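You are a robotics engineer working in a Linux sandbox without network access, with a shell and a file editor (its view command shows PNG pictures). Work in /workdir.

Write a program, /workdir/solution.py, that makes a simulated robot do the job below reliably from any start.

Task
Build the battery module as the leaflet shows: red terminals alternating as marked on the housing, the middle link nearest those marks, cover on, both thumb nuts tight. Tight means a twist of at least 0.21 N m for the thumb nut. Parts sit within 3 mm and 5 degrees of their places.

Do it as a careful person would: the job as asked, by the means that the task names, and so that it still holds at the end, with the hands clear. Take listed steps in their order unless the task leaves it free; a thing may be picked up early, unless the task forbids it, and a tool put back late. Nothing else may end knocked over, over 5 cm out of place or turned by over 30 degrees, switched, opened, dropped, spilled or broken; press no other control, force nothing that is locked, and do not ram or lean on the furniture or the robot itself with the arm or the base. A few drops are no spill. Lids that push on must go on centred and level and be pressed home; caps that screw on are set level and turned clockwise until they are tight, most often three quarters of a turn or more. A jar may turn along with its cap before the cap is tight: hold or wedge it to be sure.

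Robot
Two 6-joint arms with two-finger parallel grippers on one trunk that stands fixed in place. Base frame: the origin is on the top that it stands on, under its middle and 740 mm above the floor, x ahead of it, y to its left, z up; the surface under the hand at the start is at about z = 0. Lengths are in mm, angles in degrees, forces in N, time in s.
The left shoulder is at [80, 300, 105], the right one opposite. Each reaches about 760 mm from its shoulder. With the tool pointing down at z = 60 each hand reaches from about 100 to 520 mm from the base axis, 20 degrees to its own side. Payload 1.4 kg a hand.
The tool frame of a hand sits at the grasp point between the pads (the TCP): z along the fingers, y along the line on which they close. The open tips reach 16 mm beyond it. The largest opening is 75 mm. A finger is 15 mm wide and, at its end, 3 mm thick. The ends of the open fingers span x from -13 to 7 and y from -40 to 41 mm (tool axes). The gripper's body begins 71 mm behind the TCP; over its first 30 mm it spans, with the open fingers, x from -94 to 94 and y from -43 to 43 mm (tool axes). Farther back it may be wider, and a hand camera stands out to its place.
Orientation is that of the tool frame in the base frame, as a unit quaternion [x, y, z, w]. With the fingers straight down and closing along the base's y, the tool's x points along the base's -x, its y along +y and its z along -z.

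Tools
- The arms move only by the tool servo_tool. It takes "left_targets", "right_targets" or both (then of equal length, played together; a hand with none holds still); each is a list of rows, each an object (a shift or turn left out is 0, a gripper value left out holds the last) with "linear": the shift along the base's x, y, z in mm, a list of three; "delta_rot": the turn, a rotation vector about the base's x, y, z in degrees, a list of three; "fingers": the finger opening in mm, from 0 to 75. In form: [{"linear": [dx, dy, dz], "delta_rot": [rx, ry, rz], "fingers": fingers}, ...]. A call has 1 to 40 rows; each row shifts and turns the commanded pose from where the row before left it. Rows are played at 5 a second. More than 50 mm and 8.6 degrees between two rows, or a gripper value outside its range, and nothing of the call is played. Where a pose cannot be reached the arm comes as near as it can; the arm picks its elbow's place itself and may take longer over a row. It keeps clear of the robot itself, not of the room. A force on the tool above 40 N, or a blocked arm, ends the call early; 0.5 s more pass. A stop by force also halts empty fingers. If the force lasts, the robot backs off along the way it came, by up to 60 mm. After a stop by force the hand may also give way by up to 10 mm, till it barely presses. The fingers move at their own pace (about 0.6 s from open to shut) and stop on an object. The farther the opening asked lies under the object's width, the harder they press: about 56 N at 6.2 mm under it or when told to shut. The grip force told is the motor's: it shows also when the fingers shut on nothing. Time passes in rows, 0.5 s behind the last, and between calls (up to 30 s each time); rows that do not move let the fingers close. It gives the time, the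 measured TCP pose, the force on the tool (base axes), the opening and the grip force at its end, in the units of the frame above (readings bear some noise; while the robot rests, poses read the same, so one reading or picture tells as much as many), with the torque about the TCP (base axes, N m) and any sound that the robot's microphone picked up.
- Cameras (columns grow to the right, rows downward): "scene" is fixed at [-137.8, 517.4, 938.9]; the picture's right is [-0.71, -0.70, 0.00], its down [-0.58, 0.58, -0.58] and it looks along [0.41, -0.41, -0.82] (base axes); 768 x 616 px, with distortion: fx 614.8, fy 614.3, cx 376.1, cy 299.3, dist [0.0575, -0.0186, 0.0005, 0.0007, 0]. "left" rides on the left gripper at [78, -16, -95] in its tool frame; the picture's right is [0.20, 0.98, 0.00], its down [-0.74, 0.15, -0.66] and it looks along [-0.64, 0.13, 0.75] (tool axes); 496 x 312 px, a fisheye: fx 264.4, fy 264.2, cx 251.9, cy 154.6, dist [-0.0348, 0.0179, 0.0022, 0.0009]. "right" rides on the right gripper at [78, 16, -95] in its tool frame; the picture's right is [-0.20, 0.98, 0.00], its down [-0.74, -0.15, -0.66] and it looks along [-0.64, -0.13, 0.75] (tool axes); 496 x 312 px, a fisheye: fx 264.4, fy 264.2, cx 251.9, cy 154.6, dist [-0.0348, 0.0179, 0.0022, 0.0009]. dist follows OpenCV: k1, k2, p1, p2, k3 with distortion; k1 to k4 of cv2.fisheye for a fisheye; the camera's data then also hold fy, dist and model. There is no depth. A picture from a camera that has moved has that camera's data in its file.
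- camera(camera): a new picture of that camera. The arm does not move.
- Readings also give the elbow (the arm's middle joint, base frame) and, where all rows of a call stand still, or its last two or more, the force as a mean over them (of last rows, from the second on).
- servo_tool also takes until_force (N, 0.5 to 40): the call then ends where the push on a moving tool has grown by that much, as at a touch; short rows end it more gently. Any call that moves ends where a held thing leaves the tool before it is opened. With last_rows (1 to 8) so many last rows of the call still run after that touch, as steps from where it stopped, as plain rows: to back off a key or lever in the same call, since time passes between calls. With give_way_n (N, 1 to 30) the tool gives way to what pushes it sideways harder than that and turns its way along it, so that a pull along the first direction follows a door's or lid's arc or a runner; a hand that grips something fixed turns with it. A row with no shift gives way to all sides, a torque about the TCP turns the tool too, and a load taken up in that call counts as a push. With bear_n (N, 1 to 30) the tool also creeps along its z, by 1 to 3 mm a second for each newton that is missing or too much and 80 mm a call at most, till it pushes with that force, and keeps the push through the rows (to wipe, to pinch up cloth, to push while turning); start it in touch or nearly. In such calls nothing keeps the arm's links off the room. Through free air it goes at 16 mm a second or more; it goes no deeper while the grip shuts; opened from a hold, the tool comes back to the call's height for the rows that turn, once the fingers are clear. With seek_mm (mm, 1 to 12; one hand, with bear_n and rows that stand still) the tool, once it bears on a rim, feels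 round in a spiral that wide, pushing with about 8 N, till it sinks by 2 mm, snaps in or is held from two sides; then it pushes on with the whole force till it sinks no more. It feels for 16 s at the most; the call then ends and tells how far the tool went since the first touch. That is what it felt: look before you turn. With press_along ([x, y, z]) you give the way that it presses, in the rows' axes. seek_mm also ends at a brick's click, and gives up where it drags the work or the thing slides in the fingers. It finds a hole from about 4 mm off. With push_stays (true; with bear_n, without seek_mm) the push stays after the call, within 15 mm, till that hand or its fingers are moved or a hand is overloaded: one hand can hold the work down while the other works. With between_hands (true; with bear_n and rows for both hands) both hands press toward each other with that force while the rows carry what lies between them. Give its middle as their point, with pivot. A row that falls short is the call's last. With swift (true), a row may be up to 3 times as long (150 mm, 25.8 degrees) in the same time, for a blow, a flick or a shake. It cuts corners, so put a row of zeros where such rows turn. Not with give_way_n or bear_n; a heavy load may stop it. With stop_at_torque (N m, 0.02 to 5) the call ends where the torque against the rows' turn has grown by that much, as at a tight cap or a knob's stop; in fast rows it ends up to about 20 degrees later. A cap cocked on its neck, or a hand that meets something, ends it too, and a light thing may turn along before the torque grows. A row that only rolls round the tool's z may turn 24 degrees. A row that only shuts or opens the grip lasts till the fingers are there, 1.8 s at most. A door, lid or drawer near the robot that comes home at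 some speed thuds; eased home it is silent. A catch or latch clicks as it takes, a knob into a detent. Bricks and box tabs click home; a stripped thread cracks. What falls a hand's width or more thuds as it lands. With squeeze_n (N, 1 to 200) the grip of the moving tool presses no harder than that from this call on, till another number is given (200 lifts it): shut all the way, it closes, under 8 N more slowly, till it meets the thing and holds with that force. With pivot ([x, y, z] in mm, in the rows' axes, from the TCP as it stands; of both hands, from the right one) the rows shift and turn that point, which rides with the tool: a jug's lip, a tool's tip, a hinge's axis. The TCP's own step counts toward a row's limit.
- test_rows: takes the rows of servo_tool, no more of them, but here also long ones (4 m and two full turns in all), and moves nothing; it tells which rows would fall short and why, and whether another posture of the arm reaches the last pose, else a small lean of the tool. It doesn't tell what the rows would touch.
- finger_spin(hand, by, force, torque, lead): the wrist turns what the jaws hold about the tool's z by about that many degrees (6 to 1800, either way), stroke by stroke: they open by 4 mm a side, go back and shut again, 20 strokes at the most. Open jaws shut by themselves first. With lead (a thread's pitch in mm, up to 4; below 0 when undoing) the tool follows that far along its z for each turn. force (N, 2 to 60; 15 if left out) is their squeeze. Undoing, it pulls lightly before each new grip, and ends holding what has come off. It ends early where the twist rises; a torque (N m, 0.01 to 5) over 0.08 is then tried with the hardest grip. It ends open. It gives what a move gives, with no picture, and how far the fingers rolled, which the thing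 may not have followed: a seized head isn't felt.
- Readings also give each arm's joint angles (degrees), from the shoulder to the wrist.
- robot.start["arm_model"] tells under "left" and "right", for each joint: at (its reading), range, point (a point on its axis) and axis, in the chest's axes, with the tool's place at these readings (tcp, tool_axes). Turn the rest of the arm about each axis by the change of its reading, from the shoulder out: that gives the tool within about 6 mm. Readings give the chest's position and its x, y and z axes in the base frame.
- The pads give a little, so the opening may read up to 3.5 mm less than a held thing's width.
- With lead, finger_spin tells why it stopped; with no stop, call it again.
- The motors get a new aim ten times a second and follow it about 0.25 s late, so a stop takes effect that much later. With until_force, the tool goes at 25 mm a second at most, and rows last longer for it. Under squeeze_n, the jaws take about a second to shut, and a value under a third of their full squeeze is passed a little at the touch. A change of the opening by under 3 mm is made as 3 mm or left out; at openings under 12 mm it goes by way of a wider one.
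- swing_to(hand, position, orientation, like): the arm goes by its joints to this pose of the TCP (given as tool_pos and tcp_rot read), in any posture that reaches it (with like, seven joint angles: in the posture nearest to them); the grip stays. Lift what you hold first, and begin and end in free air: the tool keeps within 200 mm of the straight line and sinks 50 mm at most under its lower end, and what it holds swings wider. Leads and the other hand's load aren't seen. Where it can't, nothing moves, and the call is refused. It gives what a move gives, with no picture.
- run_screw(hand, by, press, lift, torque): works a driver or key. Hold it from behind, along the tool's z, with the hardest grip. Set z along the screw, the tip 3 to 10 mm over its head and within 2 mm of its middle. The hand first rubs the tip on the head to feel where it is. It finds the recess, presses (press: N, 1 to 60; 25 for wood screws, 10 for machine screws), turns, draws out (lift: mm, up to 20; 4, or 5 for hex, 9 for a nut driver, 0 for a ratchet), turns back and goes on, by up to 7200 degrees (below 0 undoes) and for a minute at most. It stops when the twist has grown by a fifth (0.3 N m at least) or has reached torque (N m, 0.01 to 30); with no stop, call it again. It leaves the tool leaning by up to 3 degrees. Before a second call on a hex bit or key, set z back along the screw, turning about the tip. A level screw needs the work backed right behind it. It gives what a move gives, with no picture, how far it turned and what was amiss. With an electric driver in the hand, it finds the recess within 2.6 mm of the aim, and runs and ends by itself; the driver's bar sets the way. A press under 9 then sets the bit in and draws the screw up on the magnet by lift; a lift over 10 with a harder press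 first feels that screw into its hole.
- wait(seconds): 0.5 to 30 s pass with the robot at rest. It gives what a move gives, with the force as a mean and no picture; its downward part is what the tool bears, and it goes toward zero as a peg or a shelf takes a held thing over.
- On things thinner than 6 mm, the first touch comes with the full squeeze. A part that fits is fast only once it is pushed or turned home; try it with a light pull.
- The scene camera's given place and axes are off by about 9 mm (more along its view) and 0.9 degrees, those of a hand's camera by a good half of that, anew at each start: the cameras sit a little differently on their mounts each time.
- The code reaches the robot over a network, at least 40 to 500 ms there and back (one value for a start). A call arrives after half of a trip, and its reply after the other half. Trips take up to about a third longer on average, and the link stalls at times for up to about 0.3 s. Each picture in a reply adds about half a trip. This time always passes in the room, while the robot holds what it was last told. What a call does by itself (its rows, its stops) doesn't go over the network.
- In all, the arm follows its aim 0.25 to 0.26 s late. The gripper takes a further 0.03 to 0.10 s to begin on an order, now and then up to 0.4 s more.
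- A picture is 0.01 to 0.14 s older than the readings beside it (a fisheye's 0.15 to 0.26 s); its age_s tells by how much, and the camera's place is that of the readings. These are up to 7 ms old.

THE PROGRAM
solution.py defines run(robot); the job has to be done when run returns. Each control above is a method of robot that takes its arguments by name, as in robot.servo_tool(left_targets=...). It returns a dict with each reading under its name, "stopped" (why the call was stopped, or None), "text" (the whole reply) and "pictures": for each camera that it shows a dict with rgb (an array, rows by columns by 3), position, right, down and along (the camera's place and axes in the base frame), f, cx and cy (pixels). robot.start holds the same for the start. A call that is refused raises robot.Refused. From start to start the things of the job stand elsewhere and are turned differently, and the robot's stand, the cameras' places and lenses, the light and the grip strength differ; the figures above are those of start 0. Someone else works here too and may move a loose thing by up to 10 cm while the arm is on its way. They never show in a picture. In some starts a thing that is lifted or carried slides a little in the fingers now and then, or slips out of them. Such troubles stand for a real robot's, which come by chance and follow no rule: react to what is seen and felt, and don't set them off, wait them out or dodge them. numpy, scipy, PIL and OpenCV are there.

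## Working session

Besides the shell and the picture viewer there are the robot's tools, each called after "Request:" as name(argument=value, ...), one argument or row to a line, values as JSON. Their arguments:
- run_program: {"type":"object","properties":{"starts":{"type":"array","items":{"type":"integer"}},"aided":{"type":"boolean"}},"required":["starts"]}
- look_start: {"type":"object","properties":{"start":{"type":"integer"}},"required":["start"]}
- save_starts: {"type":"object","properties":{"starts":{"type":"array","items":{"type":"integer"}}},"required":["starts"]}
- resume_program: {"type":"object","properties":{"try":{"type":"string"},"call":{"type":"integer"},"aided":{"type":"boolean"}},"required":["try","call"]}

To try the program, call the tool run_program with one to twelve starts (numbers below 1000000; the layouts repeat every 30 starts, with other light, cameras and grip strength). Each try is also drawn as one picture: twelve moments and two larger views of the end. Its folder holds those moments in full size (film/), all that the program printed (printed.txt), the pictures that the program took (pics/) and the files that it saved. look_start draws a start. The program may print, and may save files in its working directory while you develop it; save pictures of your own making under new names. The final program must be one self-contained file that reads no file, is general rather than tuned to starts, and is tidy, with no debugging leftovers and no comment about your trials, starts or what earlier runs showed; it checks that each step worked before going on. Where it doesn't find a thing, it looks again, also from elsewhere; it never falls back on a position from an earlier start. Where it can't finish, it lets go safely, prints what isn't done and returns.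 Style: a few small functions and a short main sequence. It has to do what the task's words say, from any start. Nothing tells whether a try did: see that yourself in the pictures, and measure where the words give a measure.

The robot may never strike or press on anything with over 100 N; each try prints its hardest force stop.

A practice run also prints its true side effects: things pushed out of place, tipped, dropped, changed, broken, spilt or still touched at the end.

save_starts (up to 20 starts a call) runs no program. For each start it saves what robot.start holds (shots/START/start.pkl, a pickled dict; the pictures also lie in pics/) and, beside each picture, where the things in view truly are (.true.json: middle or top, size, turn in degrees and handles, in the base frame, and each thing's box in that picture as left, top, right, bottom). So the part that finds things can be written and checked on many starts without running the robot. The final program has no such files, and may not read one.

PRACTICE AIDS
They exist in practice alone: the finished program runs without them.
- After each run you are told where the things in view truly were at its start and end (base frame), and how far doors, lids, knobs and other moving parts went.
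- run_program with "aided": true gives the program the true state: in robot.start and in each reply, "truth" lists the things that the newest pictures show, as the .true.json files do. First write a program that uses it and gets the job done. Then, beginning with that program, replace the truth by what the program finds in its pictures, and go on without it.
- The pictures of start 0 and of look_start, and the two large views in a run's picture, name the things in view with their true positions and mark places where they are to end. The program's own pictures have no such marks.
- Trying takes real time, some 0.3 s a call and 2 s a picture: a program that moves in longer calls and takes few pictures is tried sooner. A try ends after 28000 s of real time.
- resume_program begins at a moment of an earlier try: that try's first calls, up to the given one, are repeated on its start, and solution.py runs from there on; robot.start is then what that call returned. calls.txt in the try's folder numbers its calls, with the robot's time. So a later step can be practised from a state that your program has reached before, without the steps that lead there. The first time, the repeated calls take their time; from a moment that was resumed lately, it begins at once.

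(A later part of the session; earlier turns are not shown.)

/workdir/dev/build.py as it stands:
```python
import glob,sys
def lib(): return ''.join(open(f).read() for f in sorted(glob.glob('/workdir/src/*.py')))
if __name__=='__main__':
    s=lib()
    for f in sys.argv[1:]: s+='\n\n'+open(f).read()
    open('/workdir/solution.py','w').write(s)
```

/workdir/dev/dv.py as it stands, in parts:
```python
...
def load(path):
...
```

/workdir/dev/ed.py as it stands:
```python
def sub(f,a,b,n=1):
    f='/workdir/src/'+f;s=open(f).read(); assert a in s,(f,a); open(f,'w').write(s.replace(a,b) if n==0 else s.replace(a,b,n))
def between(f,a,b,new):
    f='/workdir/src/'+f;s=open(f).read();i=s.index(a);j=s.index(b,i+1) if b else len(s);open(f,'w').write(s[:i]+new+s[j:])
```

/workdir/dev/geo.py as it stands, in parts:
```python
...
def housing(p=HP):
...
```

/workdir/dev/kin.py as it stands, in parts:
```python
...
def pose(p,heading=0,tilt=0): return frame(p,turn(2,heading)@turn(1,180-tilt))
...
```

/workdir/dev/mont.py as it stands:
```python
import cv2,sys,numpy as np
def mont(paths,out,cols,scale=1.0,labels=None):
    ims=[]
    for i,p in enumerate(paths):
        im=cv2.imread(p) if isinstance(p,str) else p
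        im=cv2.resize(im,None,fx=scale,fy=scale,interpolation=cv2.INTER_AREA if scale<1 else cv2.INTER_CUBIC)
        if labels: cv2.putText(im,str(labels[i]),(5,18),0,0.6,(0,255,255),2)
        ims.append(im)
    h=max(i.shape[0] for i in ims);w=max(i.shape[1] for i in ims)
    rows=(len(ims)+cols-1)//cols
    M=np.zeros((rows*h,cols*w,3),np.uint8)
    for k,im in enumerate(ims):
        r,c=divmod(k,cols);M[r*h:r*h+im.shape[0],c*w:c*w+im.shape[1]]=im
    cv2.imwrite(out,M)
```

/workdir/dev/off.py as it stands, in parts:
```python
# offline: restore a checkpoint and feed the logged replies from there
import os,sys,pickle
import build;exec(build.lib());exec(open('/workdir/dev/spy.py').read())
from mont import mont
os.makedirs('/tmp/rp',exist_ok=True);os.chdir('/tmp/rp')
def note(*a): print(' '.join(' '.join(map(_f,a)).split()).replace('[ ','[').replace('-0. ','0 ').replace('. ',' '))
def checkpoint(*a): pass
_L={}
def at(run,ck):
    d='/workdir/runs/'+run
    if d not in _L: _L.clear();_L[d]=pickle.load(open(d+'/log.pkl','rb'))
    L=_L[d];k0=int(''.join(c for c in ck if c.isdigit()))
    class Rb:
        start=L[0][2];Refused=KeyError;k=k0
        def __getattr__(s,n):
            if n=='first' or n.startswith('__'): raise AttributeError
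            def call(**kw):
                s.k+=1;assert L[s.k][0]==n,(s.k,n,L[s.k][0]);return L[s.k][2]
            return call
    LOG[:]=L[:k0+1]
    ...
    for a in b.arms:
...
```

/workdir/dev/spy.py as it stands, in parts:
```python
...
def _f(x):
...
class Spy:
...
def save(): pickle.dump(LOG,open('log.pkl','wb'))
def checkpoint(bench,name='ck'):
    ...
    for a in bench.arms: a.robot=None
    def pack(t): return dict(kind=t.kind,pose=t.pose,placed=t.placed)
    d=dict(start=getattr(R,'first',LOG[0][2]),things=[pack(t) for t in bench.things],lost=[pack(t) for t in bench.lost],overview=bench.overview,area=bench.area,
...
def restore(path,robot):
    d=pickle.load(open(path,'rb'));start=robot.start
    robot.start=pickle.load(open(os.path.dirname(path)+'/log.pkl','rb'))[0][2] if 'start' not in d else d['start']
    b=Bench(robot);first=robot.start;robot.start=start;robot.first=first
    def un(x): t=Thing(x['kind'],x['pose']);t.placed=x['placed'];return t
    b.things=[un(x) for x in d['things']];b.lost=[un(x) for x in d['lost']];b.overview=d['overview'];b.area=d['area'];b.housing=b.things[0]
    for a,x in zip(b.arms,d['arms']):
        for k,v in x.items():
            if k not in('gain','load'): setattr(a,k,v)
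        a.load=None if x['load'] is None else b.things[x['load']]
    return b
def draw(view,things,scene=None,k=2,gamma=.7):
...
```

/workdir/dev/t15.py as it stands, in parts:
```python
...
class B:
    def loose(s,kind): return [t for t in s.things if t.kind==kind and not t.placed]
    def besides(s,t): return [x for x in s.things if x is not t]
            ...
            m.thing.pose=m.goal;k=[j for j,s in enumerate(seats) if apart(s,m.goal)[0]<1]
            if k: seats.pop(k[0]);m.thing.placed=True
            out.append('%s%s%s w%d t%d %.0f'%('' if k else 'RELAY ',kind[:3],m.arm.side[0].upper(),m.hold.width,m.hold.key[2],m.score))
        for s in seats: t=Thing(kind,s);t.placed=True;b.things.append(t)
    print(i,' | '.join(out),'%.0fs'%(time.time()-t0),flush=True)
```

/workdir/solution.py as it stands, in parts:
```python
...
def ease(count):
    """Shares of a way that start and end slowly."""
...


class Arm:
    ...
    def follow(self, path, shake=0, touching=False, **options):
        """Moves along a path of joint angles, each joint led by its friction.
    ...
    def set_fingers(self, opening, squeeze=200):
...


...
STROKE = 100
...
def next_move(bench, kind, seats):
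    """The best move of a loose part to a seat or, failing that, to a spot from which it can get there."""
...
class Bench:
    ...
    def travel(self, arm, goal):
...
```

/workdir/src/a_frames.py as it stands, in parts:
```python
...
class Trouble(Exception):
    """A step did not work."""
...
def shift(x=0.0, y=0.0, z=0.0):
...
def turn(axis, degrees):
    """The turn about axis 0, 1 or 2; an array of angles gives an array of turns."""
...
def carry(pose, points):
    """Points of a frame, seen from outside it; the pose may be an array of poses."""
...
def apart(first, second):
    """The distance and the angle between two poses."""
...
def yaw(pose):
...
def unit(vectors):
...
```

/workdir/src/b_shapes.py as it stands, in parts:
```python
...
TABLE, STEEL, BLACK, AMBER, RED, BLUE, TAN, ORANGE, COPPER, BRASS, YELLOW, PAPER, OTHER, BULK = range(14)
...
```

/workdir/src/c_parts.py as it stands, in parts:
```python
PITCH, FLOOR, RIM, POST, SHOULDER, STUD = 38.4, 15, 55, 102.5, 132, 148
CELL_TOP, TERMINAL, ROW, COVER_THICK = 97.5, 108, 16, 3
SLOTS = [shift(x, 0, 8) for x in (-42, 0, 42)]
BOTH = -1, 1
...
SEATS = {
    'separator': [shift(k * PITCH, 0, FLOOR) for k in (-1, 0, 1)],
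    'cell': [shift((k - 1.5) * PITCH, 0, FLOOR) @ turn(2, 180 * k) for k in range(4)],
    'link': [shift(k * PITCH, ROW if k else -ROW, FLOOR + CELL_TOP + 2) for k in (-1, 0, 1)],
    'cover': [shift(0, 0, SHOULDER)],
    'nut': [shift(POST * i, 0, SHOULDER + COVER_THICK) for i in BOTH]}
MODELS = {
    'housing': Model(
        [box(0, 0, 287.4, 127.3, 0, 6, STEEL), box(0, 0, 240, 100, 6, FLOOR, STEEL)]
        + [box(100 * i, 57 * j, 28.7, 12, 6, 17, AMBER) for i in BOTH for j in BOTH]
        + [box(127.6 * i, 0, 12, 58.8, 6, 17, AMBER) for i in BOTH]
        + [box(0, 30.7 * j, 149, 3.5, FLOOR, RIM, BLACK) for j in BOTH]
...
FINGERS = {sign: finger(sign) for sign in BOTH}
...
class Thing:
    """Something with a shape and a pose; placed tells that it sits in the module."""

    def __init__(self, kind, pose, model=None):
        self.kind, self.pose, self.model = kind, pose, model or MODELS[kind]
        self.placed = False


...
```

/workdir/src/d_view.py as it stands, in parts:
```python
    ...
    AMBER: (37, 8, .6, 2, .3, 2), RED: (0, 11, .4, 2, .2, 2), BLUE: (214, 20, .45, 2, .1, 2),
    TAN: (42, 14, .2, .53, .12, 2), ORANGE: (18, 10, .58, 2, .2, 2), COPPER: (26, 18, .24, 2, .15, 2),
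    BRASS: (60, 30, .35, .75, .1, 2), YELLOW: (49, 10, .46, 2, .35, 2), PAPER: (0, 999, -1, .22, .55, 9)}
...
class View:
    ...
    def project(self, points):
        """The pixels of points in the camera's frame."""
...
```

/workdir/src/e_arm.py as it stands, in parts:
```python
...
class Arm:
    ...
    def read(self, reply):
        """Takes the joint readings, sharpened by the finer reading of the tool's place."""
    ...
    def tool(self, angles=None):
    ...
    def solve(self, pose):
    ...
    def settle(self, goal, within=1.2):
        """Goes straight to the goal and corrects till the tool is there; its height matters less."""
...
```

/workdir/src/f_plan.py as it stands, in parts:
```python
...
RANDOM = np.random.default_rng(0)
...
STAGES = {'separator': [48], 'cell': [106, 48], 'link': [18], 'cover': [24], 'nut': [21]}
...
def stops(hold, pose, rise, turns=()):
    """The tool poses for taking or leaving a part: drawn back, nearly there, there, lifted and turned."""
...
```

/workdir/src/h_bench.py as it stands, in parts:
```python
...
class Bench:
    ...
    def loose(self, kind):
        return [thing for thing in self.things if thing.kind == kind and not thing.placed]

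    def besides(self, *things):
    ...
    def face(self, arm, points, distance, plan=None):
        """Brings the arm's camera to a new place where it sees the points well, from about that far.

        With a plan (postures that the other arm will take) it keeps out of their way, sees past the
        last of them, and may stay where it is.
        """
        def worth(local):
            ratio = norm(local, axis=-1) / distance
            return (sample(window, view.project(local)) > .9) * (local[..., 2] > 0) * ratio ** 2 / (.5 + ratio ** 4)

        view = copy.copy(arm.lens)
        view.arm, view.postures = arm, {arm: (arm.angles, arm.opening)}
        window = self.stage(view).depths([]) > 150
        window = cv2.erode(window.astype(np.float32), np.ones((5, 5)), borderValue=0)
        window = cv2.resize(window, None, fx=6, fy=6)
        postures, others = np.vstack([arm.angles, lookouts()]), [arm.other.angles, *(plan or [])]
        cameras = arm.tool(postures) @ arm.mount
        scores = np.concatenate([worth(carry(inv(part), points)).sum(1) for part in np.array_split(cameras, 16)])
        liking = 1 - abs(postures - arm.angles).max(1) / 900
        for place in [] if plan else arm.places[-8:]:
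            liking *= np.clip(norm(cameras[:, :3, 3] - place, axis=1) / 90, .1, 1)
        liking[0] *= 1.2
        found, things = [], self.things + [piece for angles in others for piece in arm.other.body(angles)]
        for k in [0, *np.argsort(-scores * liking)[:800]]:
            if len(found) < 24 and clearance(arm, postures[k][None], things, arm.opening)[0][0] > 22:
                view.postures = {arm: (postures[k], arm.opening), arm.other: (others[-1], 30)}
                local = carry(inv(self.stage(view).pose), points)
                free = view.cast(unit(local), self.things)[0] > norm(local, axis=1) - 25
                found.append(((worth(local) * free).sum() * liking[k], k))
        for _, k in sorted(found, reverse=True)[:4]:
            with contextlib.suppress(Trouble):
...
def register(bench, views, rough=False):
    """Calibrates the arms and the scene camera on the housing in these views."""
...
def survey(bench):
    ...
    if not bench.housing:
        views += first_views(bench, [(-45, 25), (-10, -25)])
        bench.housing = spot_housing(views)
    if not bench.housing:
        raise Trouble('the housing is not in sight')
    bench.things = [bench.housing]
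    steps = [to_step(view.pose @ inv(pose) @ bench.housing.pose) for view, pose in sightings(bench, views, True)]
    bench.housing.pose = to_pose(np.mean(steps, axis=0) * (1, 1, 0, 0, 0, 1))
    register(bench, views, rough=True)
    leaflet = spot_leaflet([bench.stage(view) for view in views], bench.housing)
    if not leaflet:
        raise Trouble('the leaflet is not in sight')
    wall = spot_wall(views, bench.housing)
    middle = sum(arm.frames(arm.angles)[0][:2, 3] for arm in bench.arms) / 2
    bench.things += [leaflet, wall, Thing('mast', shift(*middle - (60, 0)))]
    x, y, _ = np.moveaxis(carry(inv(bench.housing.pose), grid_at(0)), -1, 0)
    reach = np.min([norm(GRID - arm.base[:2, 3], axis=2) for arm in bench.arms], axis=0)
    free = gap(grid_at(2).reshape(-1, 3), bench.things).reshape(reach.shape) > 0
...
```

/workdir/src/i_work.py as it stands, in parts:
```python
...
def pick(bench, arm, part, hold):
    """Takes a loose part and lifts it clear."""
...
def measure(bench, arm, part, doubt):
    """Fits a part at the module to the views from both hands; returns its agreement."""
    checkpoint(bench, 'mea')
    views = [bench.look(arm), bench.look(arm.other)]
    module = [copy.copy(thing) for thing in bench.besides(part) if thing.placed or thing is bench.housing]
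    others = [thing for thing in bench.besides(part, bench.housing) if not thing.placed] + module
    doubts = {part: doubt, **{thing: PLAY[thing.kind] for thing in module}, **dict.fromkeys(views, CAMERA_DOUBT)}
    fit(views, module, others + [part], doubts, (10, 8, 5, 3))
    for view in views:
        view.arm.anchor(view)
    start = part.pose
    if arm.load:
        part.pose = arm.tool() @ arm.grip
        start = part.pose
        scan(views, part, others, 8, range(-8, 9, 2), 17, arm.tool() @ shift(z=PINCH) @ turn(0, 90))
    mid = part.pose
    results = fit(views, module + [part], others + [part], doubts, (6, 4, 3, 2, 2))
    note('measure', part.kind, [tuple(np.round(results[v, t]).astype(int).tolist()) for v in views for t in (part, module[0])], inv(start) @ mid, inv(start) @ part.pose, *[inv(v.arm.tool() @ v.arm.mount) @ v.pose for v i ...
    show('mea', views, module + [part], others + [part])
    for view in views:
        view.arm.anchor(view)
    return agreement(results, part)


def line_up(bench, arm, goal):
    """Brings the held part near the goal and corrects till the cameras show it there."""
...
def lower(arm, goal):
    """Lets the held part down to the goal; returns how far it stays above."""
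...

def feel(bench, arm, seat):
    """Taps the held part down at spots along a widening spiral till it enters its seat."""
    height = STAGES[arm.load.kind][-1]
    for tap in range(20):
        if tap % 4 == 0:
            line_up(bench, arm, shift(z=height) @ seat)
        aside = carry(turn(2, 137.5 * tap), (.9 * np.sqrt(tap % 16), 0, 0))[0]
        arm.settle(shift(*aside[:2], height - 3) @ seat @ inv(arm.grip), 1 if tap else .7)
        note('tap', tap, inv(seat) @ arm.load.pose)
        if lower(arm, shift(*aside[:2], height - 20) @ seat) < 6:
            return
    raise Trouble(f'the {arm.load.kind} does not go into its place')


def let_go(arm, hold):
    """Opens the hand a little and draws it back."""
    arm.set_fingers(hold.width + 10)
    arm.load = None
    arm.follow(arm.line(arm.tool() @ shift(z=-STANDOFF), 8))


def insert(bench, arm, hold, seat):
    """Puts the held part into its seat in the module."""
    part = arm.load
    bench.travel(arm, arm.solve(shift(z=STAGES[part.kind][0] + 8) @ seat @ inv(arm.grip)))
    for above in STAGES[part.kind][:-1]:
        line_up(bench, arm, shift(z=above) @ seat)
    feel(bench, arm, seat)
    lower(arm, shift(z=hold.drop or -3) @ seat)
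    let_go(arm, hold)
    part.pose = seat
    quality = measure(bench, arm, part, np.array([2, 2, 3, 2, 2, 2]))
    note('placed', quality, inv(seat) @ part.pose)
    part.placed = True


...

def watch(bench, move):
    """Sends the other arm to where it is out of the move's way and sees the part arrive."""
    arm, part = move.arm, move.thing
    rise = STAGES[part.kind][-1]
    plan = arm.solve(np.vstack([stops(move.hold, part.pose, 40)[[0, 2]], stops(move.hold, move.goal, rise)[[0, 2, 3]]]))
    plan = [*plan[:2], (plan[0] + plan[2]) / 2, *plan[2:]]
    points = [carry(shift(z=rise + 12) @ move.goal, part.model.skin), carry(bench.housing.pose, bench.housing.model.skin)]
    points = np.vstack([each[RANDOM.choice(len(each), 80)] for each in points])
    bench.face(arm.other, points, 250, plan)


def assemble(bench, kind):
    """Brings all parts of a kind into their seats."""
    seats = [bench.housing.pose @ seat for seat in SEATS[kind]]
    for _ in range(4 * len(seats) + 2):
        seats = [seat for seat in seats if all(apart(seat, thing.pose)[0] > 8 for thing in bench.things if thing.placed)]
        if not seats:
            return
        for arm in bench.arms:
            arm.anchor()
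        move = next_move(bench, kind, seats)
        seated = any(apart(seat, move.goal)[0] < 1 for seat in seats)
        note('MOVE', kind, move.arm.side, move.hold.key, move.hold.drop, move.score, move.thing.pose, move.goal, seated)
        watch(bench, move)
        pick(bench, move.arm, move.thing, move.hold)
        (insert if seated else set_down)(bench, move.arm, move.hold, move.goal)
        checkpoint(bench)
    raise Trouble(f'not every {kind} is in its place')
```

View /workdir/dev/a.png

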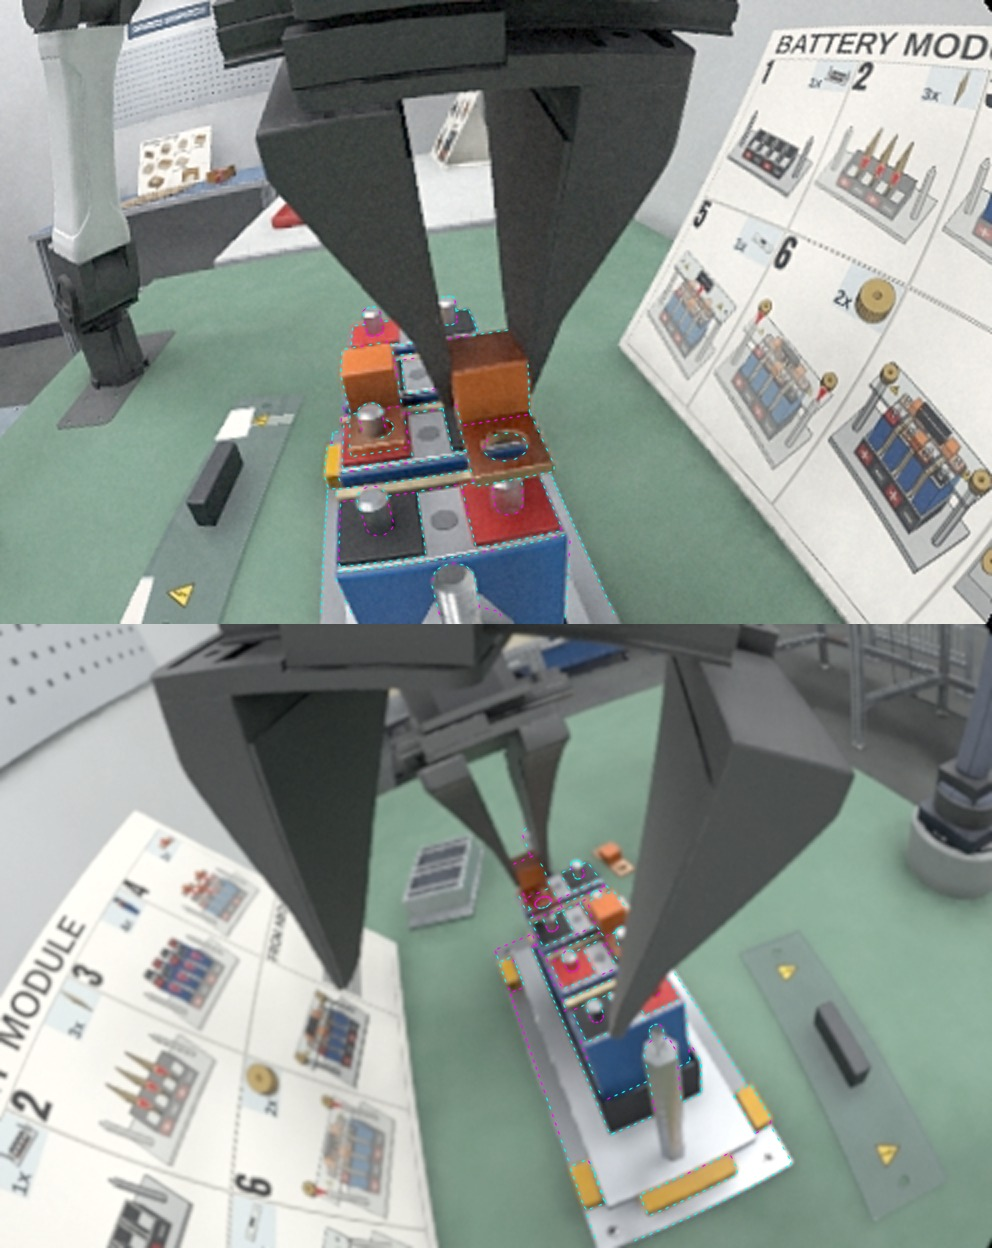

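```bash
cd /workdir/dev; cat > t25.py <<'E'
exec(open('off.py').read())
b=at('014_start26','mea75');arm=b.arms[1];part=arm.load
V=[]
def show(name,views,things,scene):
    ims=[]
    for v in views:
        k=6
        a=draw(v,things,scene,k=k,gamma=.6);raw=draw(v,[],scene,k=k,gamma=.6)
        u=v.project(carry(inv(v.pose)@part.pose,(0,0,0))[0]);u=(v.size-1-u)*k
        x,y=int(u[0]),int(u[1])
        ims+=[raw[y-280:y+280,x-370:x+370],a[y-280:y+280,x-370:x+370]]
    mont(ims,'/workdir/dev/a.png',2)
measure(b,arm,part,np.array([3,2,3,1,3,1.]))
E
python3 t25.py
```

```text
measure link [(42, 62), (63, 71), (8, 32), (192, 245)] [0.4 0 -0.9 0 0 0 ] [0.4 -0.2 -0.2 0 -0.7 -0.1] [-0.1 -0.2 0.3 0 0 0 ] [0.1 -0.2 -0.1 0 0 0 ]
```

View /workdir/dev/a.png

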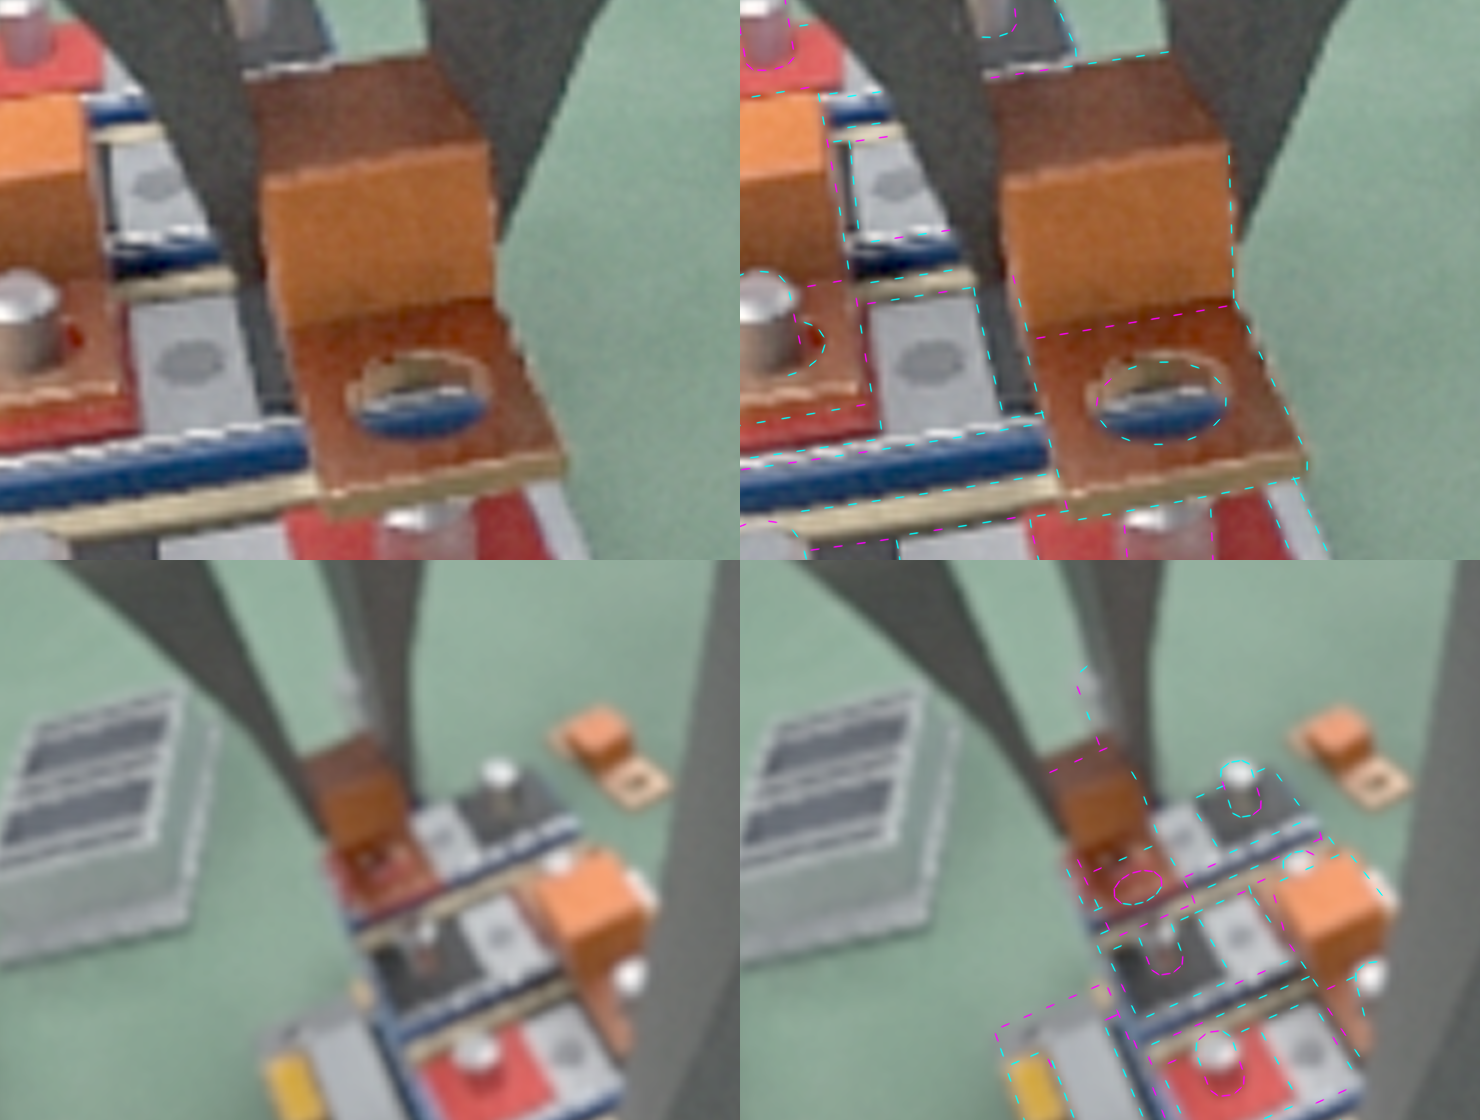

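```bash
cd /workdir/dev; cat > t25.py <<'E'
exec(open('off.py').read())
b=at('014_start26','mea75');arm=b.arms[1];part=arm.load
V=[]
def show(name,views,things,scene):
    ims=[]
    fing=[Thing('f',arm.tool()@shift(y=s*arm.opening/2),FINGERS[s]) for s in BOTH]
    v=copy.copy(views[1]);v.blockers=[]
    k=6
    a=draw(v,fing+[part],fing+scene,k=k,gamma=.6)
    u=v.project(carry(inv(v.pose)@part.pose,(0,0,0))[0]);u0=u.astype(int);u=(v.size-1-u)*k
    x,y=int(u[0]),int(u[1])
    ims+=[a[y-560:y+140,x-370:x+370]]
    m=np.dstack([v.maps[COPPER],v.maps[RED],v.maps[ORANGE]]);m=cv2.resize((m*255).astype(np.uint8),None,fx=k,fy=k)[::-1,::-1]
    ims+=[m[y-560:y+140,x-370:x+370].copy()]
    mont(ims,'/workdir/dev/a.png',2)
    hsv=cv2.cvtColor(v.image,cv2.COLOR_RGB2HSV)
    for dy in range(-8,24,2): print(dy,hsv[u0[1]+dy,u0[0]+dy//3])
measure(b,arm,part,np.array([3,2,3,1,3,1.]))
E
python3 t25.py
```

```text
measure link [(42, 62), (63, 71), (8, 32), (192, 245)] [0.4 0 -0.9 0 0 0 ] [0.4 -0.2 -0.2 0 -0.7 -0.1] [-0.1 -0.2 0.3 0 0 0 ] [0.1 -0.2 -0.1 0 0 0 ]
-8 [10.64  0.63  0.42]
-6 [7.45 0.73 0.36]
-4 [2.51 0.62 0.37]
-2 [8.55 0.78 0.2 ]
0 [14.68  0.91  0.22]
2 [17.7   0.88  0.29]
4 [19.72  0.85  0.35]
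6 [18.88  0.85  0.35]
8 [18.55  0.86  0.33]
10 [16.81  0.7   0.33]
12 [13.13  0.58  0.26]
14 [12.92  0.55  0.25]
16 [17.45  0.51  0.22]
18 [99.22  0.16  0.4 ]
20 [139.8    0.19   0.55]
22 [141.44   0.22   0.55]
```

View /workdir/dev/a.png

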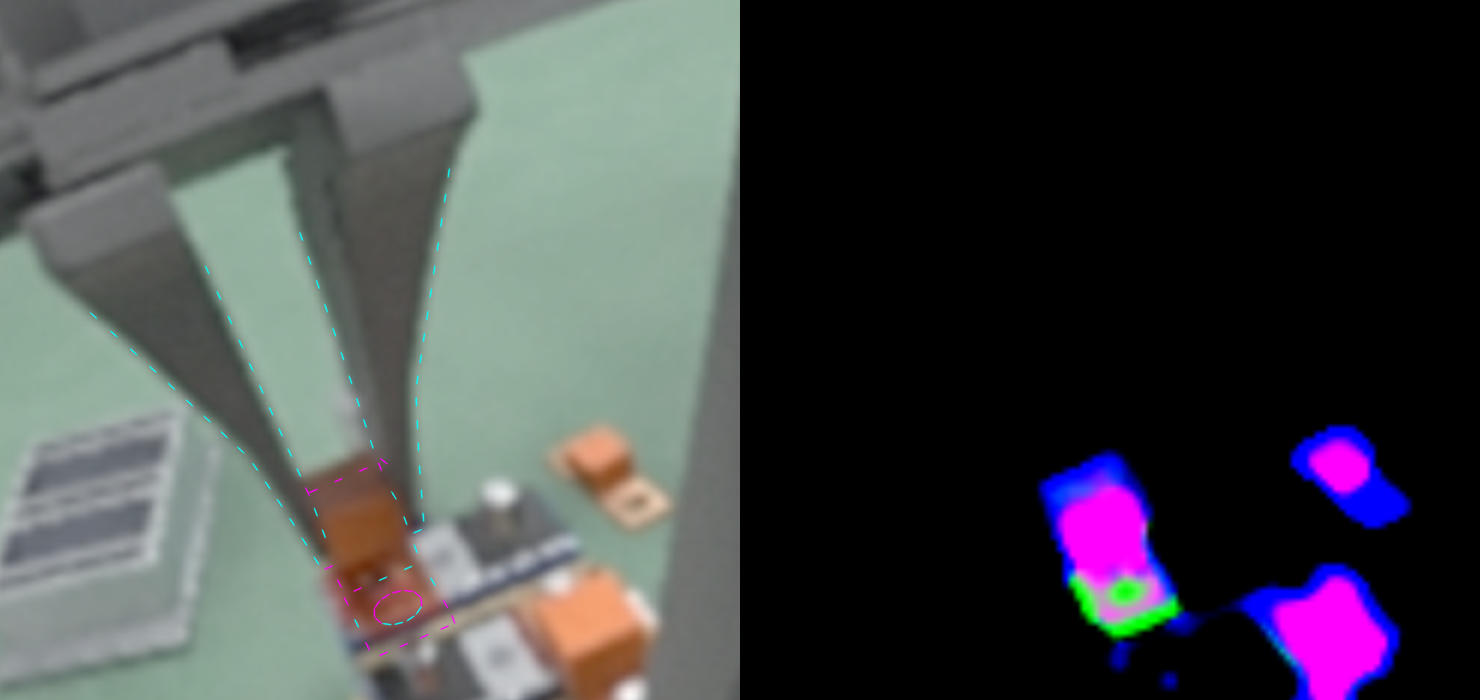

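```bash
cd /workdir/dev; cat > e1.py <<'E'
from ed import *
sub('c_parts.py',"FLOOR + CELL_TOP + 2)","FLOOR + CELL_TOP)")
sub('c_parts.py',"38.4, 15, 55, 102.5","38.3, 16, 55.5, 102.5")
sub('c_parts.py',"97.5, 108, 16, 3","98, 108, 16, 3")
sub('c_parts.py',"""    \"\"\"Something with a shape and a pose; placed tells that it sits in the module.\"\"\"

    def __init__(self, kind, pose, model=None):
        self.kind, self.pose, self.model = kind, pose, model or MODELS[kind]
        self.placed = False
""","""    \"\"\"Something with a shape and a pose; once it is part of the module it also has a seat.\"\"\"

    def __init__(self, kind, pose, model=None):
        self.kind, self.pose, self.model, self.seat = kind, pose, model or MODELS[kind], None
""")
sub('d_view.py',"ORANGE: (18, 10, .58, 2, .2, 2)","ORANGE: (18, 10, .45, 2, .16, 2)")
sub('h_bench.py',"thing.kind == kind and not thing.placed]","""thing.kind == kind and thing.seat is None]

    def module(self):
        return [thing for thing in self.things if thing.seat is not None]""")
sub('h_bench.py',"""    register(bench, views, rough=True)
""","""    bench.housing.seat = bench.housing.pose
    register(bench, views, rough=True)
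""")
sub('h_bench.py',"""        liking[0] *= 1.2
""","""        if plan:
            eyes = np.vstack([cameras[:, :3, 3], (arm.other.tool(plan[-1]) @ arm.other.mount)[:3, 3]])
            rays = unit(eyes - points.mean(0))
            liking *= 1.2 - (rays[:-1] @ rays[-1]) ** 2
        liking[0] *= 1.2
""")
sub('h_bench.py',"""With a plan (postures that the other arm will take) it keeps out of their way, sees past the
        last of them, and may stay where it is.""","""With a plan (postures that the other arm will take) it keeps out of their way, looks across
        the other camera's line of sight in the last of them, and may stay where it is.""")
between('i_work.py',"    module = [copy.copy","    doubts = {part",'''    module, others = bench.module(), bench.besides(part)
    for thing in module:
        thing.pose = thing.seat
''')
between('i_work.py',"def feel(","def let_go(",'''def over_terminals(bench, seat):
    """A link's seat, moved to where the cells under it were last seen within their pockets."""
    ends = []
    for end in carry(seat, [(-PITCH / 2, 0, 0), (PITCH / 2, 0, 0)]):
        cell = min((thing for thing in bench.module() if thing.kind == 'cell'), key=lambda cell: norm(cell.seat[:3, 3] - end))
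        ends.append(carry(cell.pose @ inv(cell.seat), end)[0])
    x, y, _ = ends[1] - ends[0]
    return shift(*np.mean(ends, axis=0)) @ turn(2, np.degrees(np.arctan2(y, x)))


def feel(bench, arm, seat):
    """Taps the held part down at spots along a widening spiral till it enters its seat.

    The spiral is drawn out along the line of sight, where the part's place is least sure.
    """
    part, height = arm.load, STAGES[arm.load.kind][-1]
    for tap in range(24):
        if tap % 4 == 0:
            line_up(bench, arm, shift(z=height) @ seat)
            middle = over_terminals(bench, seat) if part.kind == 'link' else seat
        x, y, _ = carry(turn(2, 137.5 * tap), (np.sqrt(tap % 16), 0, 0))[0]
        aside = carry(turn(2, yaw(arm.tool() @ turn(2, 90)) + 90), (1.3 * x, .65 * y, 0))[0]
        spot = shift(*aside) @ middle
        arm.settle(shift(z=height - 3) @ spot @ inv(arm.grip), 1 if tap else .7)
        note('tap', tap, inv(seat) @ arm.load.pose, inv(seat) @ middle)
        if lower(arm, shift(z=height - 20) @ spot) < 6:
            return spot
    raise Trouble(f'the {part.kind} does not go into its place')


''')
sub('i_work.py',"    part.placed = True\n","    part.seat = seat\n")
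sub('i_work.py',"""    for above in STAGES[part.kind][:-1]:""","""    watch(bench, arm, hold, seat)
    for above in STAGES[part.kind][:-1]:""")
between('i_work.py',"def watch(","def assemble(",'''def watch(bench, arm, hold, goal, part=None):
    """Sends the other arm to where it sees a part arrive at the goal and is out of the way.

    The part is the held one, unless one is given that is still to be fetched.
    """
    kind, model = (part or arm.load).kind, (part or arm.load).model
    plan = list(arm.solve(stops(hold, goal, STAGES[kind][-1])[[0, 2, 3]]))
    if part:
        first = arm.solve(stops(hold, part.pose, 40)[[0, 2]])
        plan = [*first, (first[0] + plan[0]) / 2, *plan]
    own = carry(shift(z=STAGES[kind][-1]) @ goal, model.skin)
    around = np.vstack([carry(thing.pose, thing.model.skin) for thing in bench.module()])
    around = around[np.argsort(norm(around - own.mean(0), axis=1))[:len(around) // 2]]
    points = np.vstack([each[RANDOM.choice(len(each), 80)] for each in (own, around)])
    bench.face(arm.other, points, 130 + model.radius, plan)


''')
sub('i_work.py',"for thing in bench.things if thing.placed)]","for thing in bench.module())]")
sub('i_work.py',"        watch(bench, move)\n","        watch(bench, move.arm, move.hold, move.goal, move.thing)\n")
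s=open('/workdir/dev/spy.py').read()
s=s.replace("placed=t.placed)","seat=t.seat)").replace("t.placed=x['placed'];return t","t.seat=x.get('seat');t.old=x.get('placed');return t")
s=s.replace("    for a,x in zip(b.arms,d['arms']):","""    b.housing.seat=b.housing.pose
    for t in b.things:
        if t.old:
            s=min((b.housing.pose@s for s in SEATS[t.kind]),key=lambda s:apart(s,t.pose)[0])
            t.seat=t.pose=s@turn(2,180*(apart(s,t.pose)[1]>90))
    for a,x in zip(b.arms,d['arms']):""")
open('/workdir/dev/spy.py','w').write(s)
s=open('/workdir/dev/t15.py').read()
s=s.replace('not t.placed','t.seat is None').replace('m.thing.placed=True','m.thing.seat=m.goal').replace('t.placed=True','t.seat=s')
open('/workdir/dev/t15.py','w').write(s)
E
python3 e1.py; cat > t26.py <<'E'
exec(open('off.py').read())
def show(*a): pass
import glob
for run,cks in (('014_start26',['mea12','mea27','mea44','mea60','mea75']),('012_start26',['mea228','mea231','mea241','mea251','mea255'])):
  for ck in cks:
    b=at(run,ck);arm=next(a for a in b.arms if a.load);part=arm.load
    def note(*a): print(ck,a[2],_f(a[3]),_f(a[4]))
    measure(b,arm,part,np.array([3,2,3,1,3,1.]))
    s=min((b.housing.pose@s for s in SEATS['link']),key=lambda s:apart(s,part.pose)[0])
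    print('   terminals',_f(inv(s)@over_terminals(b,s)),'link',_f(inv(s)@part.pose))
E
python3 t26.py
```

```text
mea12 [(38, 63), (50, 65), (16, 32), (194, 248)] [-2.2  0.  -0.9 -0.   2.   0. ] [ 0.3 -0.1 -1.1  0.3 -0.7 -0.1]
   terminals [ 0.2  0.3 -0.   0.   0.   0.1] link [  1.    0.7  14.8   1.2   0.2 179.9]
mea27 [(41, 62), (59, 64), (13, 32), (192, 247)] [-1.3  0.   0.5  0.   0.   0. ] [-1.6  0.2  0.9  0.1  0.8  0.1]
   terminals [-1.   0.1 -0.   0.  -0.   0. ] link [   0.7    1.    20.4    1.     0.2 -180. ]
mea44 [(42, 63), (61, 68), (14, 30), (190, 245)] [-1.3  0.   0.5  0.   0.  -0. ] [-2.4  0.4  1.6  0.2  1.2 -0.5]
   terminals [-1.1  0.2  0.   0.  -0.   0.4] link [  2.1   1.   21.4  -1.3  -0.4 179.7]
mea60 [(44, 67), (63, 70), (17, 30), (192, 244)] [-1.3  0.   0.5 -0.   0.   0. ] [-2.   0.4  1.1  0.1  1.9 -0. ]
   terminals [-1.   0.3 -0.  -0.  -0.   0.1] link [  2.1  -0.   19.9  -2.8   0.4 179.7]
mea75 [(46, 62), (64, 72), (11, 29), (195, 245)] [-1.3  0.   0.5 -0.  -0.   0. ] [-2.5  0.3  1.6  0.1  0.9 -0.3]
   terminals [-1.1  0.5 -0.  -0.  -0.   0.3] link [  2.8   0.   19.6  -1.6   0.3 179.8]
mea228 [(34, 65), (55, 79), (17, 35), (120, 169)] [-1.1 -0.   1.2 -0.   4.  -0. ] [-3.5 -0.1  1.8 -0.2  8.1  0.4]
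   terminals [1.1 0.  0.  0.  0.  0.1] link [-2.7  1.2 18.   0.   8.   0.1]
mea231 [(41, 62), (51, 75), (10, 38), (117, 171)] [-2. -0. -0. -0.  2. -0.] [-1.  -0.  -0.5 -0.1  0.1 -0.4]
   terminals [ 0.5  0.1  0.  -0.  -0.  -0. ] link [-1.4 -1.5 16.8  0.1  0.1 -0.3]
mea241 [(39, 65), (51, 72), (13, 34), (115, 172)] [ 0.7  0.   0.7  0.  -0.   0. ] [ 1.8 -0.3  0.4  0.3 -0.6 -0.1]
   terminals [ 0.7  0.3  0.  -0.  -0.   0.2] link [ 2.1 -0.1 18.8  0.6 -0.  -0. ]
mea251 [(41, 65), (49, 74), (11, 39), (115, 171)] [ 0.1  0.   0.7 -0.1  2.  -0. ] [-1.2 -0.2 -0.3  0.2  0.7  0. ]
   terminals [ 1.   0.2  0.   0.  -0.   0.3] link [-1.6 -2.8 16.9  0.2  1.2  0.3]
mea255 [(32, 67), (54, 80), (9, 35), (116, 168)] [ 2.1  0.1  0.8 -0.   0.   0. ] [ 4.6  0.   1.1  0.4 -0.9 -0.3]
   terminals [ 0.7  0.2  0.  -0.  -0.   0.4] link [ 4.8 -0.4 17.2  0.6 -0.9 -0.2]
```

```bash
cd /workdir/dev; cat > e1.py <<'E'
from ed import *
sub('i_work.py',"""    feel(bench, arm, seat)
    lower(arm, shift(z=hold.drop or -3) @ seat)""","""    lower(arm, shift(z=hold.drop or -3) @ feel(bench, arm, seat))""")
E
python3 e1.py; cat > x5.py <<'E'
def tell(bench,arm,seat,what,pic=True):
    r=arm.reply;tr=''
    if pic:
        t=bench.robot.camera(camera=arm.other.side).get('truth',[])
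        t=t.get('things',t) if isinstance(t,dict) else t
        tr=[(x['centre'],x['yaw'],x.get('tilt')) for x in t if 'nut' in x['name'] and x['centre'][2]>100]
    note(what,inv(seat)@arm.tool()@arm.grip,'F',r[arm.side+'_contact_force'],'M',r[arm.side+'_moment'],arm.opening,r[arm.side+'_grasp_force'],tr,[(k,v) for k,v in r.items() if k not in bench.robot.first and k not in('text','pictures','truth') and 'allow' not in k and 'mean' not in k])
def nut(bench,arm,seat):
    grip=arm.grip
    for k in range(5):
        aside=carry(turn(2,137.5*k),(.9*np.sqrt(k),0,0))[0];spot=shift(*aside)@seat
        arm.settle(shift(z=18)@spot@inv(grip),.7)
        tell(bench,arm,seat,'hover')
        z=lower(arm,shift(z=4)@spot)+4
        tell(bench,arm,seat,'down')
        if z<9: break
    else:
        spot=seat;arm.settle(shift(z=18)@spot@inv(grip),.7);z=lower(arm,shift(z=4)@spot)+4
    for k in range(16):
        arm.follow(arm.solve(shift(z=z-3)@spot@turn(2,-STROKE*ease(18))@inv(grip)),shake=6,touching=True)
        tell(bench,arm,seat,'turned %d'%k)
        lag=yaw(inv(seat)@arm.tool()@grip)+STROKE
        if k<2:
            arm.follow(arm.solve(np.array([shift(z=z+u)@spot@turn(2,-STROKE)@inv(grip) for u in (-3,2,8)])),shake=6,touching=True)
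            tell(bench,arm,seat,'pulled')
            arm.follow(arm.solve(np.array([shift(z=z+u)@spot@turn(2,-STROKE)@inv(grip) for u in (8,2,0)])),shake=6,touching=True)
        z=min(z,(inv(seat)@arm.tool()@grip)[2,3])
        arm.set_fingers(44);arm.load=None
        tell(bench,arm,seat,'opened')
        if lag>15: break
        arm.follow(arm.solve(shift(z=z)@spot@turn(2,-STROKE*ease(14)[::-1])@inv(grip)),shake=10)
        arm.set_fingers(0,18)
        tell(bench,arm,seat,'shut',False)
    checkpoint(bench)
def run(robot):
    robot=Spy(robot)
    try:
        bench=restore('/workdir/runs/012_start26/ck267.pkl',robot)
        for kind in ('link','cover'): assemble(bench,kind)
        seats=[bench.housing.pose@s for s in SEATS['nut']]
        move=next_move(bench,'nut',seats)
        note('MOVE', move.arm.side, move.hold.key, move.score, move.thing.pose, move.goal)
        arm=move.arm
        watch(bench,arm,move.hold,move.goal,move.thing);pick(bench,move.arm,move.thing,move.hold)
        bench.travel(arm, arm.solve(shift(z=29) @ move.goal @ inv(arm.grip)))
        watch(bench,arm,move.hold,move.goal)
        line_up(bench,arm,shift(z=21)@move.goal)
        checkpoint(bench)
        pickle.dump((move.goal,tuple(move.hold)),open('move.pkl','wb'))
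        nut(bench,arm,move.goal)
    except Trouble as e: print('TROUBLE',e);note('TROUBLE',e)
    finally:
        save();print('real',time.time()-T0)
E
python3 build.py spy.py x5.py; python3 -m pyflakes ../solution.py 2>&1 | head
```

```text
python3.13: No module named pyflakes
```

Request:
resume_program(
  try="012_start26",
  call=267,
  aided=true,
)

```text
start 26: the program ran to its end; ended at 942 s after 83 calls; force stops 1, the hardest at 40 N; side effects: none; picture: runs/015_start26/film.png
truly, at the start (base frame, mm): small cell middle [416.0, 249.0, 54.0], turned -88.0 degrees; small cell middle [98.0, 23.0, 54.0], turned 179.0 degrees; small cell middle [98.0, 163.0, 54.0], turned 160.0 degrees; small cell middle [600.0, 291.0, 54.0], turned -2.0 degrees; cell separator middle [475.0, -240.0, 55.0], turned -108.0 degrees; cell link middle [186.0, -79.0, 9.0], turned 178.0 degrees; cell separator middle [462.0, -280.0, 55.0], turned -108.0 degrees; cell link middle [293.0, -206.0, 9.0], turned 100.0 degrees; cell separator middle [449.0, -319.0, 55.0], turned -108.0 degrees; cell link middle [316.0, -281.0, 9.0], turned 123.0 degrees; module cover middle [239.0, 93.0, 13.0], turned 83.0 degrees; thumb nut middle [341.0, 237.0, 8.0], turned -8.0 degrees; thumb nut middle [197.0, -141.0, 8.0], turned -8.0 degrees; slotted holder middle [462.0, -280.0, 17.0], turned -108.0 degrees; module housing middle [373.0, 0.0, 77.0], turned -90.0 degrees; leaflet middle [631.0, -7.0, 133.0], turned -91.0 degrees
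truly, at the end (base frame, mm): small cell middle [373.0, -19.0, 70.0], turned -90.0 degrees; small cell middle [373.0, -57.0, 70.0], turned 90.0 degrees; small cell middle [373.0, 19.0, 70.0], turned 90.0 degrees; small cell middle [374.0, 57.0, 70.0], turned -90.0 degrees; cell separator middle [374.0, 38.0, 63.0], turned -90.0 degrees; cell link middle [389.0, -37.0, 123.0], turned -90.0 degrees; cell separator middle [373.0, -38.0, 63.0], turned -90.0 degrees; cell link middle [389.0, 38.0, 123.0], turned 89.0 degrees; cell separator middle [373.0, 0.0, 63.0], turned -90.0 degrees; cell link middle [358.0, 0.0, 123.0], turned -89.0 degrees; module cover middle [373.0, 0.0, 145.0], turned 90.0 degrees; thumb nut middle [341.0, 237.0, 8.0], turned -8.0 degrees; thumb nut middle [197.0, -142.0, 8.0], turned -12.0 degrees; module housing middle [373.0, 0.0, 77.0], turned -90.0 degrees; slotted holder middle [462.0, -280.0, 17.0], turned -108.0 degrees; leaflet middle [631.0, -7.0, 133.0], turned -91.0 degrees
TROUBLE stopped in row 1 (right hand): the force on the tool passed its limit at 40 N (the readings are from after the stop); the commanded pose is now the measured one
real 236.09760880470276
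```

```bash
cd /workdir; cut -c1-220 runs/015_start26/notes.txt; ls runs/015_start26/*.jpg | xargs -n1 basename | tr '\n' ' '
```

```text
[0 c701 r2] MOVE link right (11,0,26) 0 -6.38 [185.3 -87.1 0 0 0 -2.6] [389.2 -48 114 0 0 89.5] True
[4 c719 r14] locate link (43.24,58) [1.1 -0.5 0 0 0 -0.3] [0 0.1 0 0 0 0 ]
[6 c724 r17] locate link (52.18,70) [0.3 -0.1 0 0 0 0.4] [0 -0.2 0.1 0.1 0 0 ]
[8 c730 r21] gripped 16.10 55.20 [-1.1 0.1 -0.6 0 -0.2 0 ]
[14 c746 r43] measure link [(45, 67), (48, 63), (25, 37), (144, 205)] [-3.5 0 -0.4 0 2 0 ] [-2.2 0.2 -0.2 0.3 0.4 0.2] [0 0.1 0 0 0 0 ] [-0.2 -0.1 0 0 0 0 ]
[14 c746 r43] miss [-3.2 -0.51 -3.84 0.27 0.54 0.14]
[17 c751 r50] measure link [(45, 67), (44, 48), (26, 41), (151, 208)] [-1.3 0 -0.4 0 2 0 ] [-0.5 0.1 0.4 0.1 0.6 -0.2] [0 0.2 -0.2 0 0 0 ] [0.3 0.1 0.1 0 -0.1 0 ]
[17 c751 r50] miss [0 -0.76 -0.41 -0.01 1.08 -0.19]
[20 c764 r63] tap 0 [1.5 0.1 14.9 0 -0.1 0.3] [0.9 -0.1 0 0 0 0.2]
[21 c767 r68] lowered [0.42 0.77 3.25 -0.21 -0.26 -0.04] [-1.2, -1.3, -2.4]
[22 c770 r72] lowered [0.37 0.42 4.34 -0.27 -0.33 -0.08] [-1.0, -0.9, -1.0]
[26 c774 r77] measure link [(35, 52), (64, 77), (34, 47), (143, 205)] [0 0 0 0 0 -0.] [1 0.5 0.9 -1 0.1 0.9] [0 0 0.1 0 0 0 ] [0.2 -0.2 -0.1 -0.1 0 -0.1]
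[26 c774 r77] placed 0.64 [1 0.5 0.9 -1 0.1 0.9]
[26 c774 r77] checkpoint
[26 c774 r78] MOVE link left (11,0,30) 0 -6.58 [290.7 -214.8 0 0 0 99.3] [389.9 28.6 114 0 0 89.5] True
[30 c789 r89] locate link (39.12,59) [-2.8 1 0 0 0 0 ] [0 0.2 -0.1 0 0 0 ]
[32 c793 r93] locate link (54.58,73) [1.5 -1.4 0 0 0 -0.1] [0.1 -1 0.5 0.1 0 0 ]
[34 c799 r96] gripped 16.20 54.90 [0.4 -0.2 0.3 0.2 -0.1 0.1]
[40 c818 r122] measure link [(35, 63), (48, 59), (24, 35), (194, 241)] [1.7 0 0.4 0 -2 0 ] [1.3 0.2 0.9 -0.2 -1.2 0.2] [0 0.1 0.4 0.1 0 0.1] [-0.4 0.2 -0.2 0 0.1 0 ]
[40 c818 r122] miss [1.61 -1.58 2.13 -0.81 -1.25 0.83]
[42 c827 r130] tap 0 [-0.1 0.3 14.5 0.1 0 -0.3] [0.3 -0.2 0 0 0 -0.3]
[43 c831 r134] lowered [-0.94 0.53 3.76 -0.41 0.35 -0.18] [-4.3, 1.6, -2.4]
[44 c834 r138] lowered [-0.49 0.23 3.59 -0.28 0.28 -0.11] [2.0, -0.5, 2.8]
[48 c838 r143] measure link [(35, 56), (61, 76), (28, 43), (197, 254)] [0 0 0 0 0 -0.] [-1 1 1.4 0.9 -0.5 -2.1] [0 0.1 0.1 0 0 0 ] [0.3 0.1 -0.1 0 -0.1 0 ]
[48 c838 r144] placed 0.59 [-1 1 1.4 0.9 -0.5 -2.1]
[48 c838 r144] checkpoint
[48 c838 r144] MOVE cover left (15,90,30) 0 -5.64 [241.3 85.6 0 0 0 81.9] [373.5 -9.5 132 0 0 89.5] True
[52 c851 r153] locate cover (68.54,213) [-0.6 -2.4 0 0 0 0.1] [0.3 -2.3 0.9 0.2 0 -0.2]
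[54 c855 r156] locate cover (87.24,235) [-1.7 1.1 0 0 0 0 ] [0.1 -0.5 0.1 0 0 -0.1]
[58 c869 r164] gripped 59.40 54.70 [-0.4 -0.9 -0.4 0.3 -0.1 -0.1]
[63 c881 r181] measure cover [(89, 223), (46, 71), (43, 80), (140, 185)] [0 0.9 -0.5 0 0 0 ] [0.5 1.1 -0.4 0.2 -0.3 0.2] [0.3 0.2 -0.2 0.1 -0.1 -0.1] [0.1 1.5 0 0.3 0 0 ]
[63 c881 r181] miss [-0.22 1.24 -6.42 0.83 -0.63 0.04]
[66 c893 r193] tap 0 [0.6 0.3 20.8 0.2 -0.1 -0.1] [0 0 0 0 0 0.]
[67 c897 r198] lowered [0.19 0.49 0.93 -0.06 -0.03 -0.06] [6.1, -4.2, 1.1]
[68 c900 r202] lowered [0.55 -0.68 5.57 -0.54 0.37 0.07] [1.8, -2.4, 1.4]
[72 c904 r207] measure cover [(68, 213), (24, 62), (65, 132), (124, 189)] [0 0 0 0 0 0.] [0.3 -0.7 1.6 -2 -0.1 -0.3] [-0.2 0.8 -1.3 0 0 0 ] [0.6 0.8 0.1 0.1 -0.1 0 ]
[72 c904 r207] placed 0.38 [0.3 -0.7 1.6 -2 -0.1 -0.3]
[72 c904 r207] checkpoint
[72 c904 r210] MOVE right (10.50,0,22) -12.30 [195.6 -150 0 0 0 -0.2] [372.6 -112 135 0 0 -15.5]
[76 c920 r221] locate nut (25.57,43) [1 4.2 0 0 0 3.3] [0.1 1.4 -0.8 -0.2 0 0 ]
[78 c925 r225] locate nut (24.84,50) [1.6 8.5 0 0 0 5.5] [0.2 2.9 -1.6 -0.4 0 0 ]
[83 c942 r236] TROUBLE stopped in row 1 (right hand): the force on the tool passed its limit at 40 N (the readings are from after the stop); the commanded pose is now the measured one
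v004_loc.jpg v006_loc.jpg v014_mea.jpg v017_mea.jpg v026_mea.jpg v030_loc.jpg v032_loc.jpg v040_mea.jpg v048_mea.jpg v052_loc.jpg v054_loc.jpg v063_mea.jpg v072_mea.jpg v076_loc.jpg v078_loc.jpg 
```

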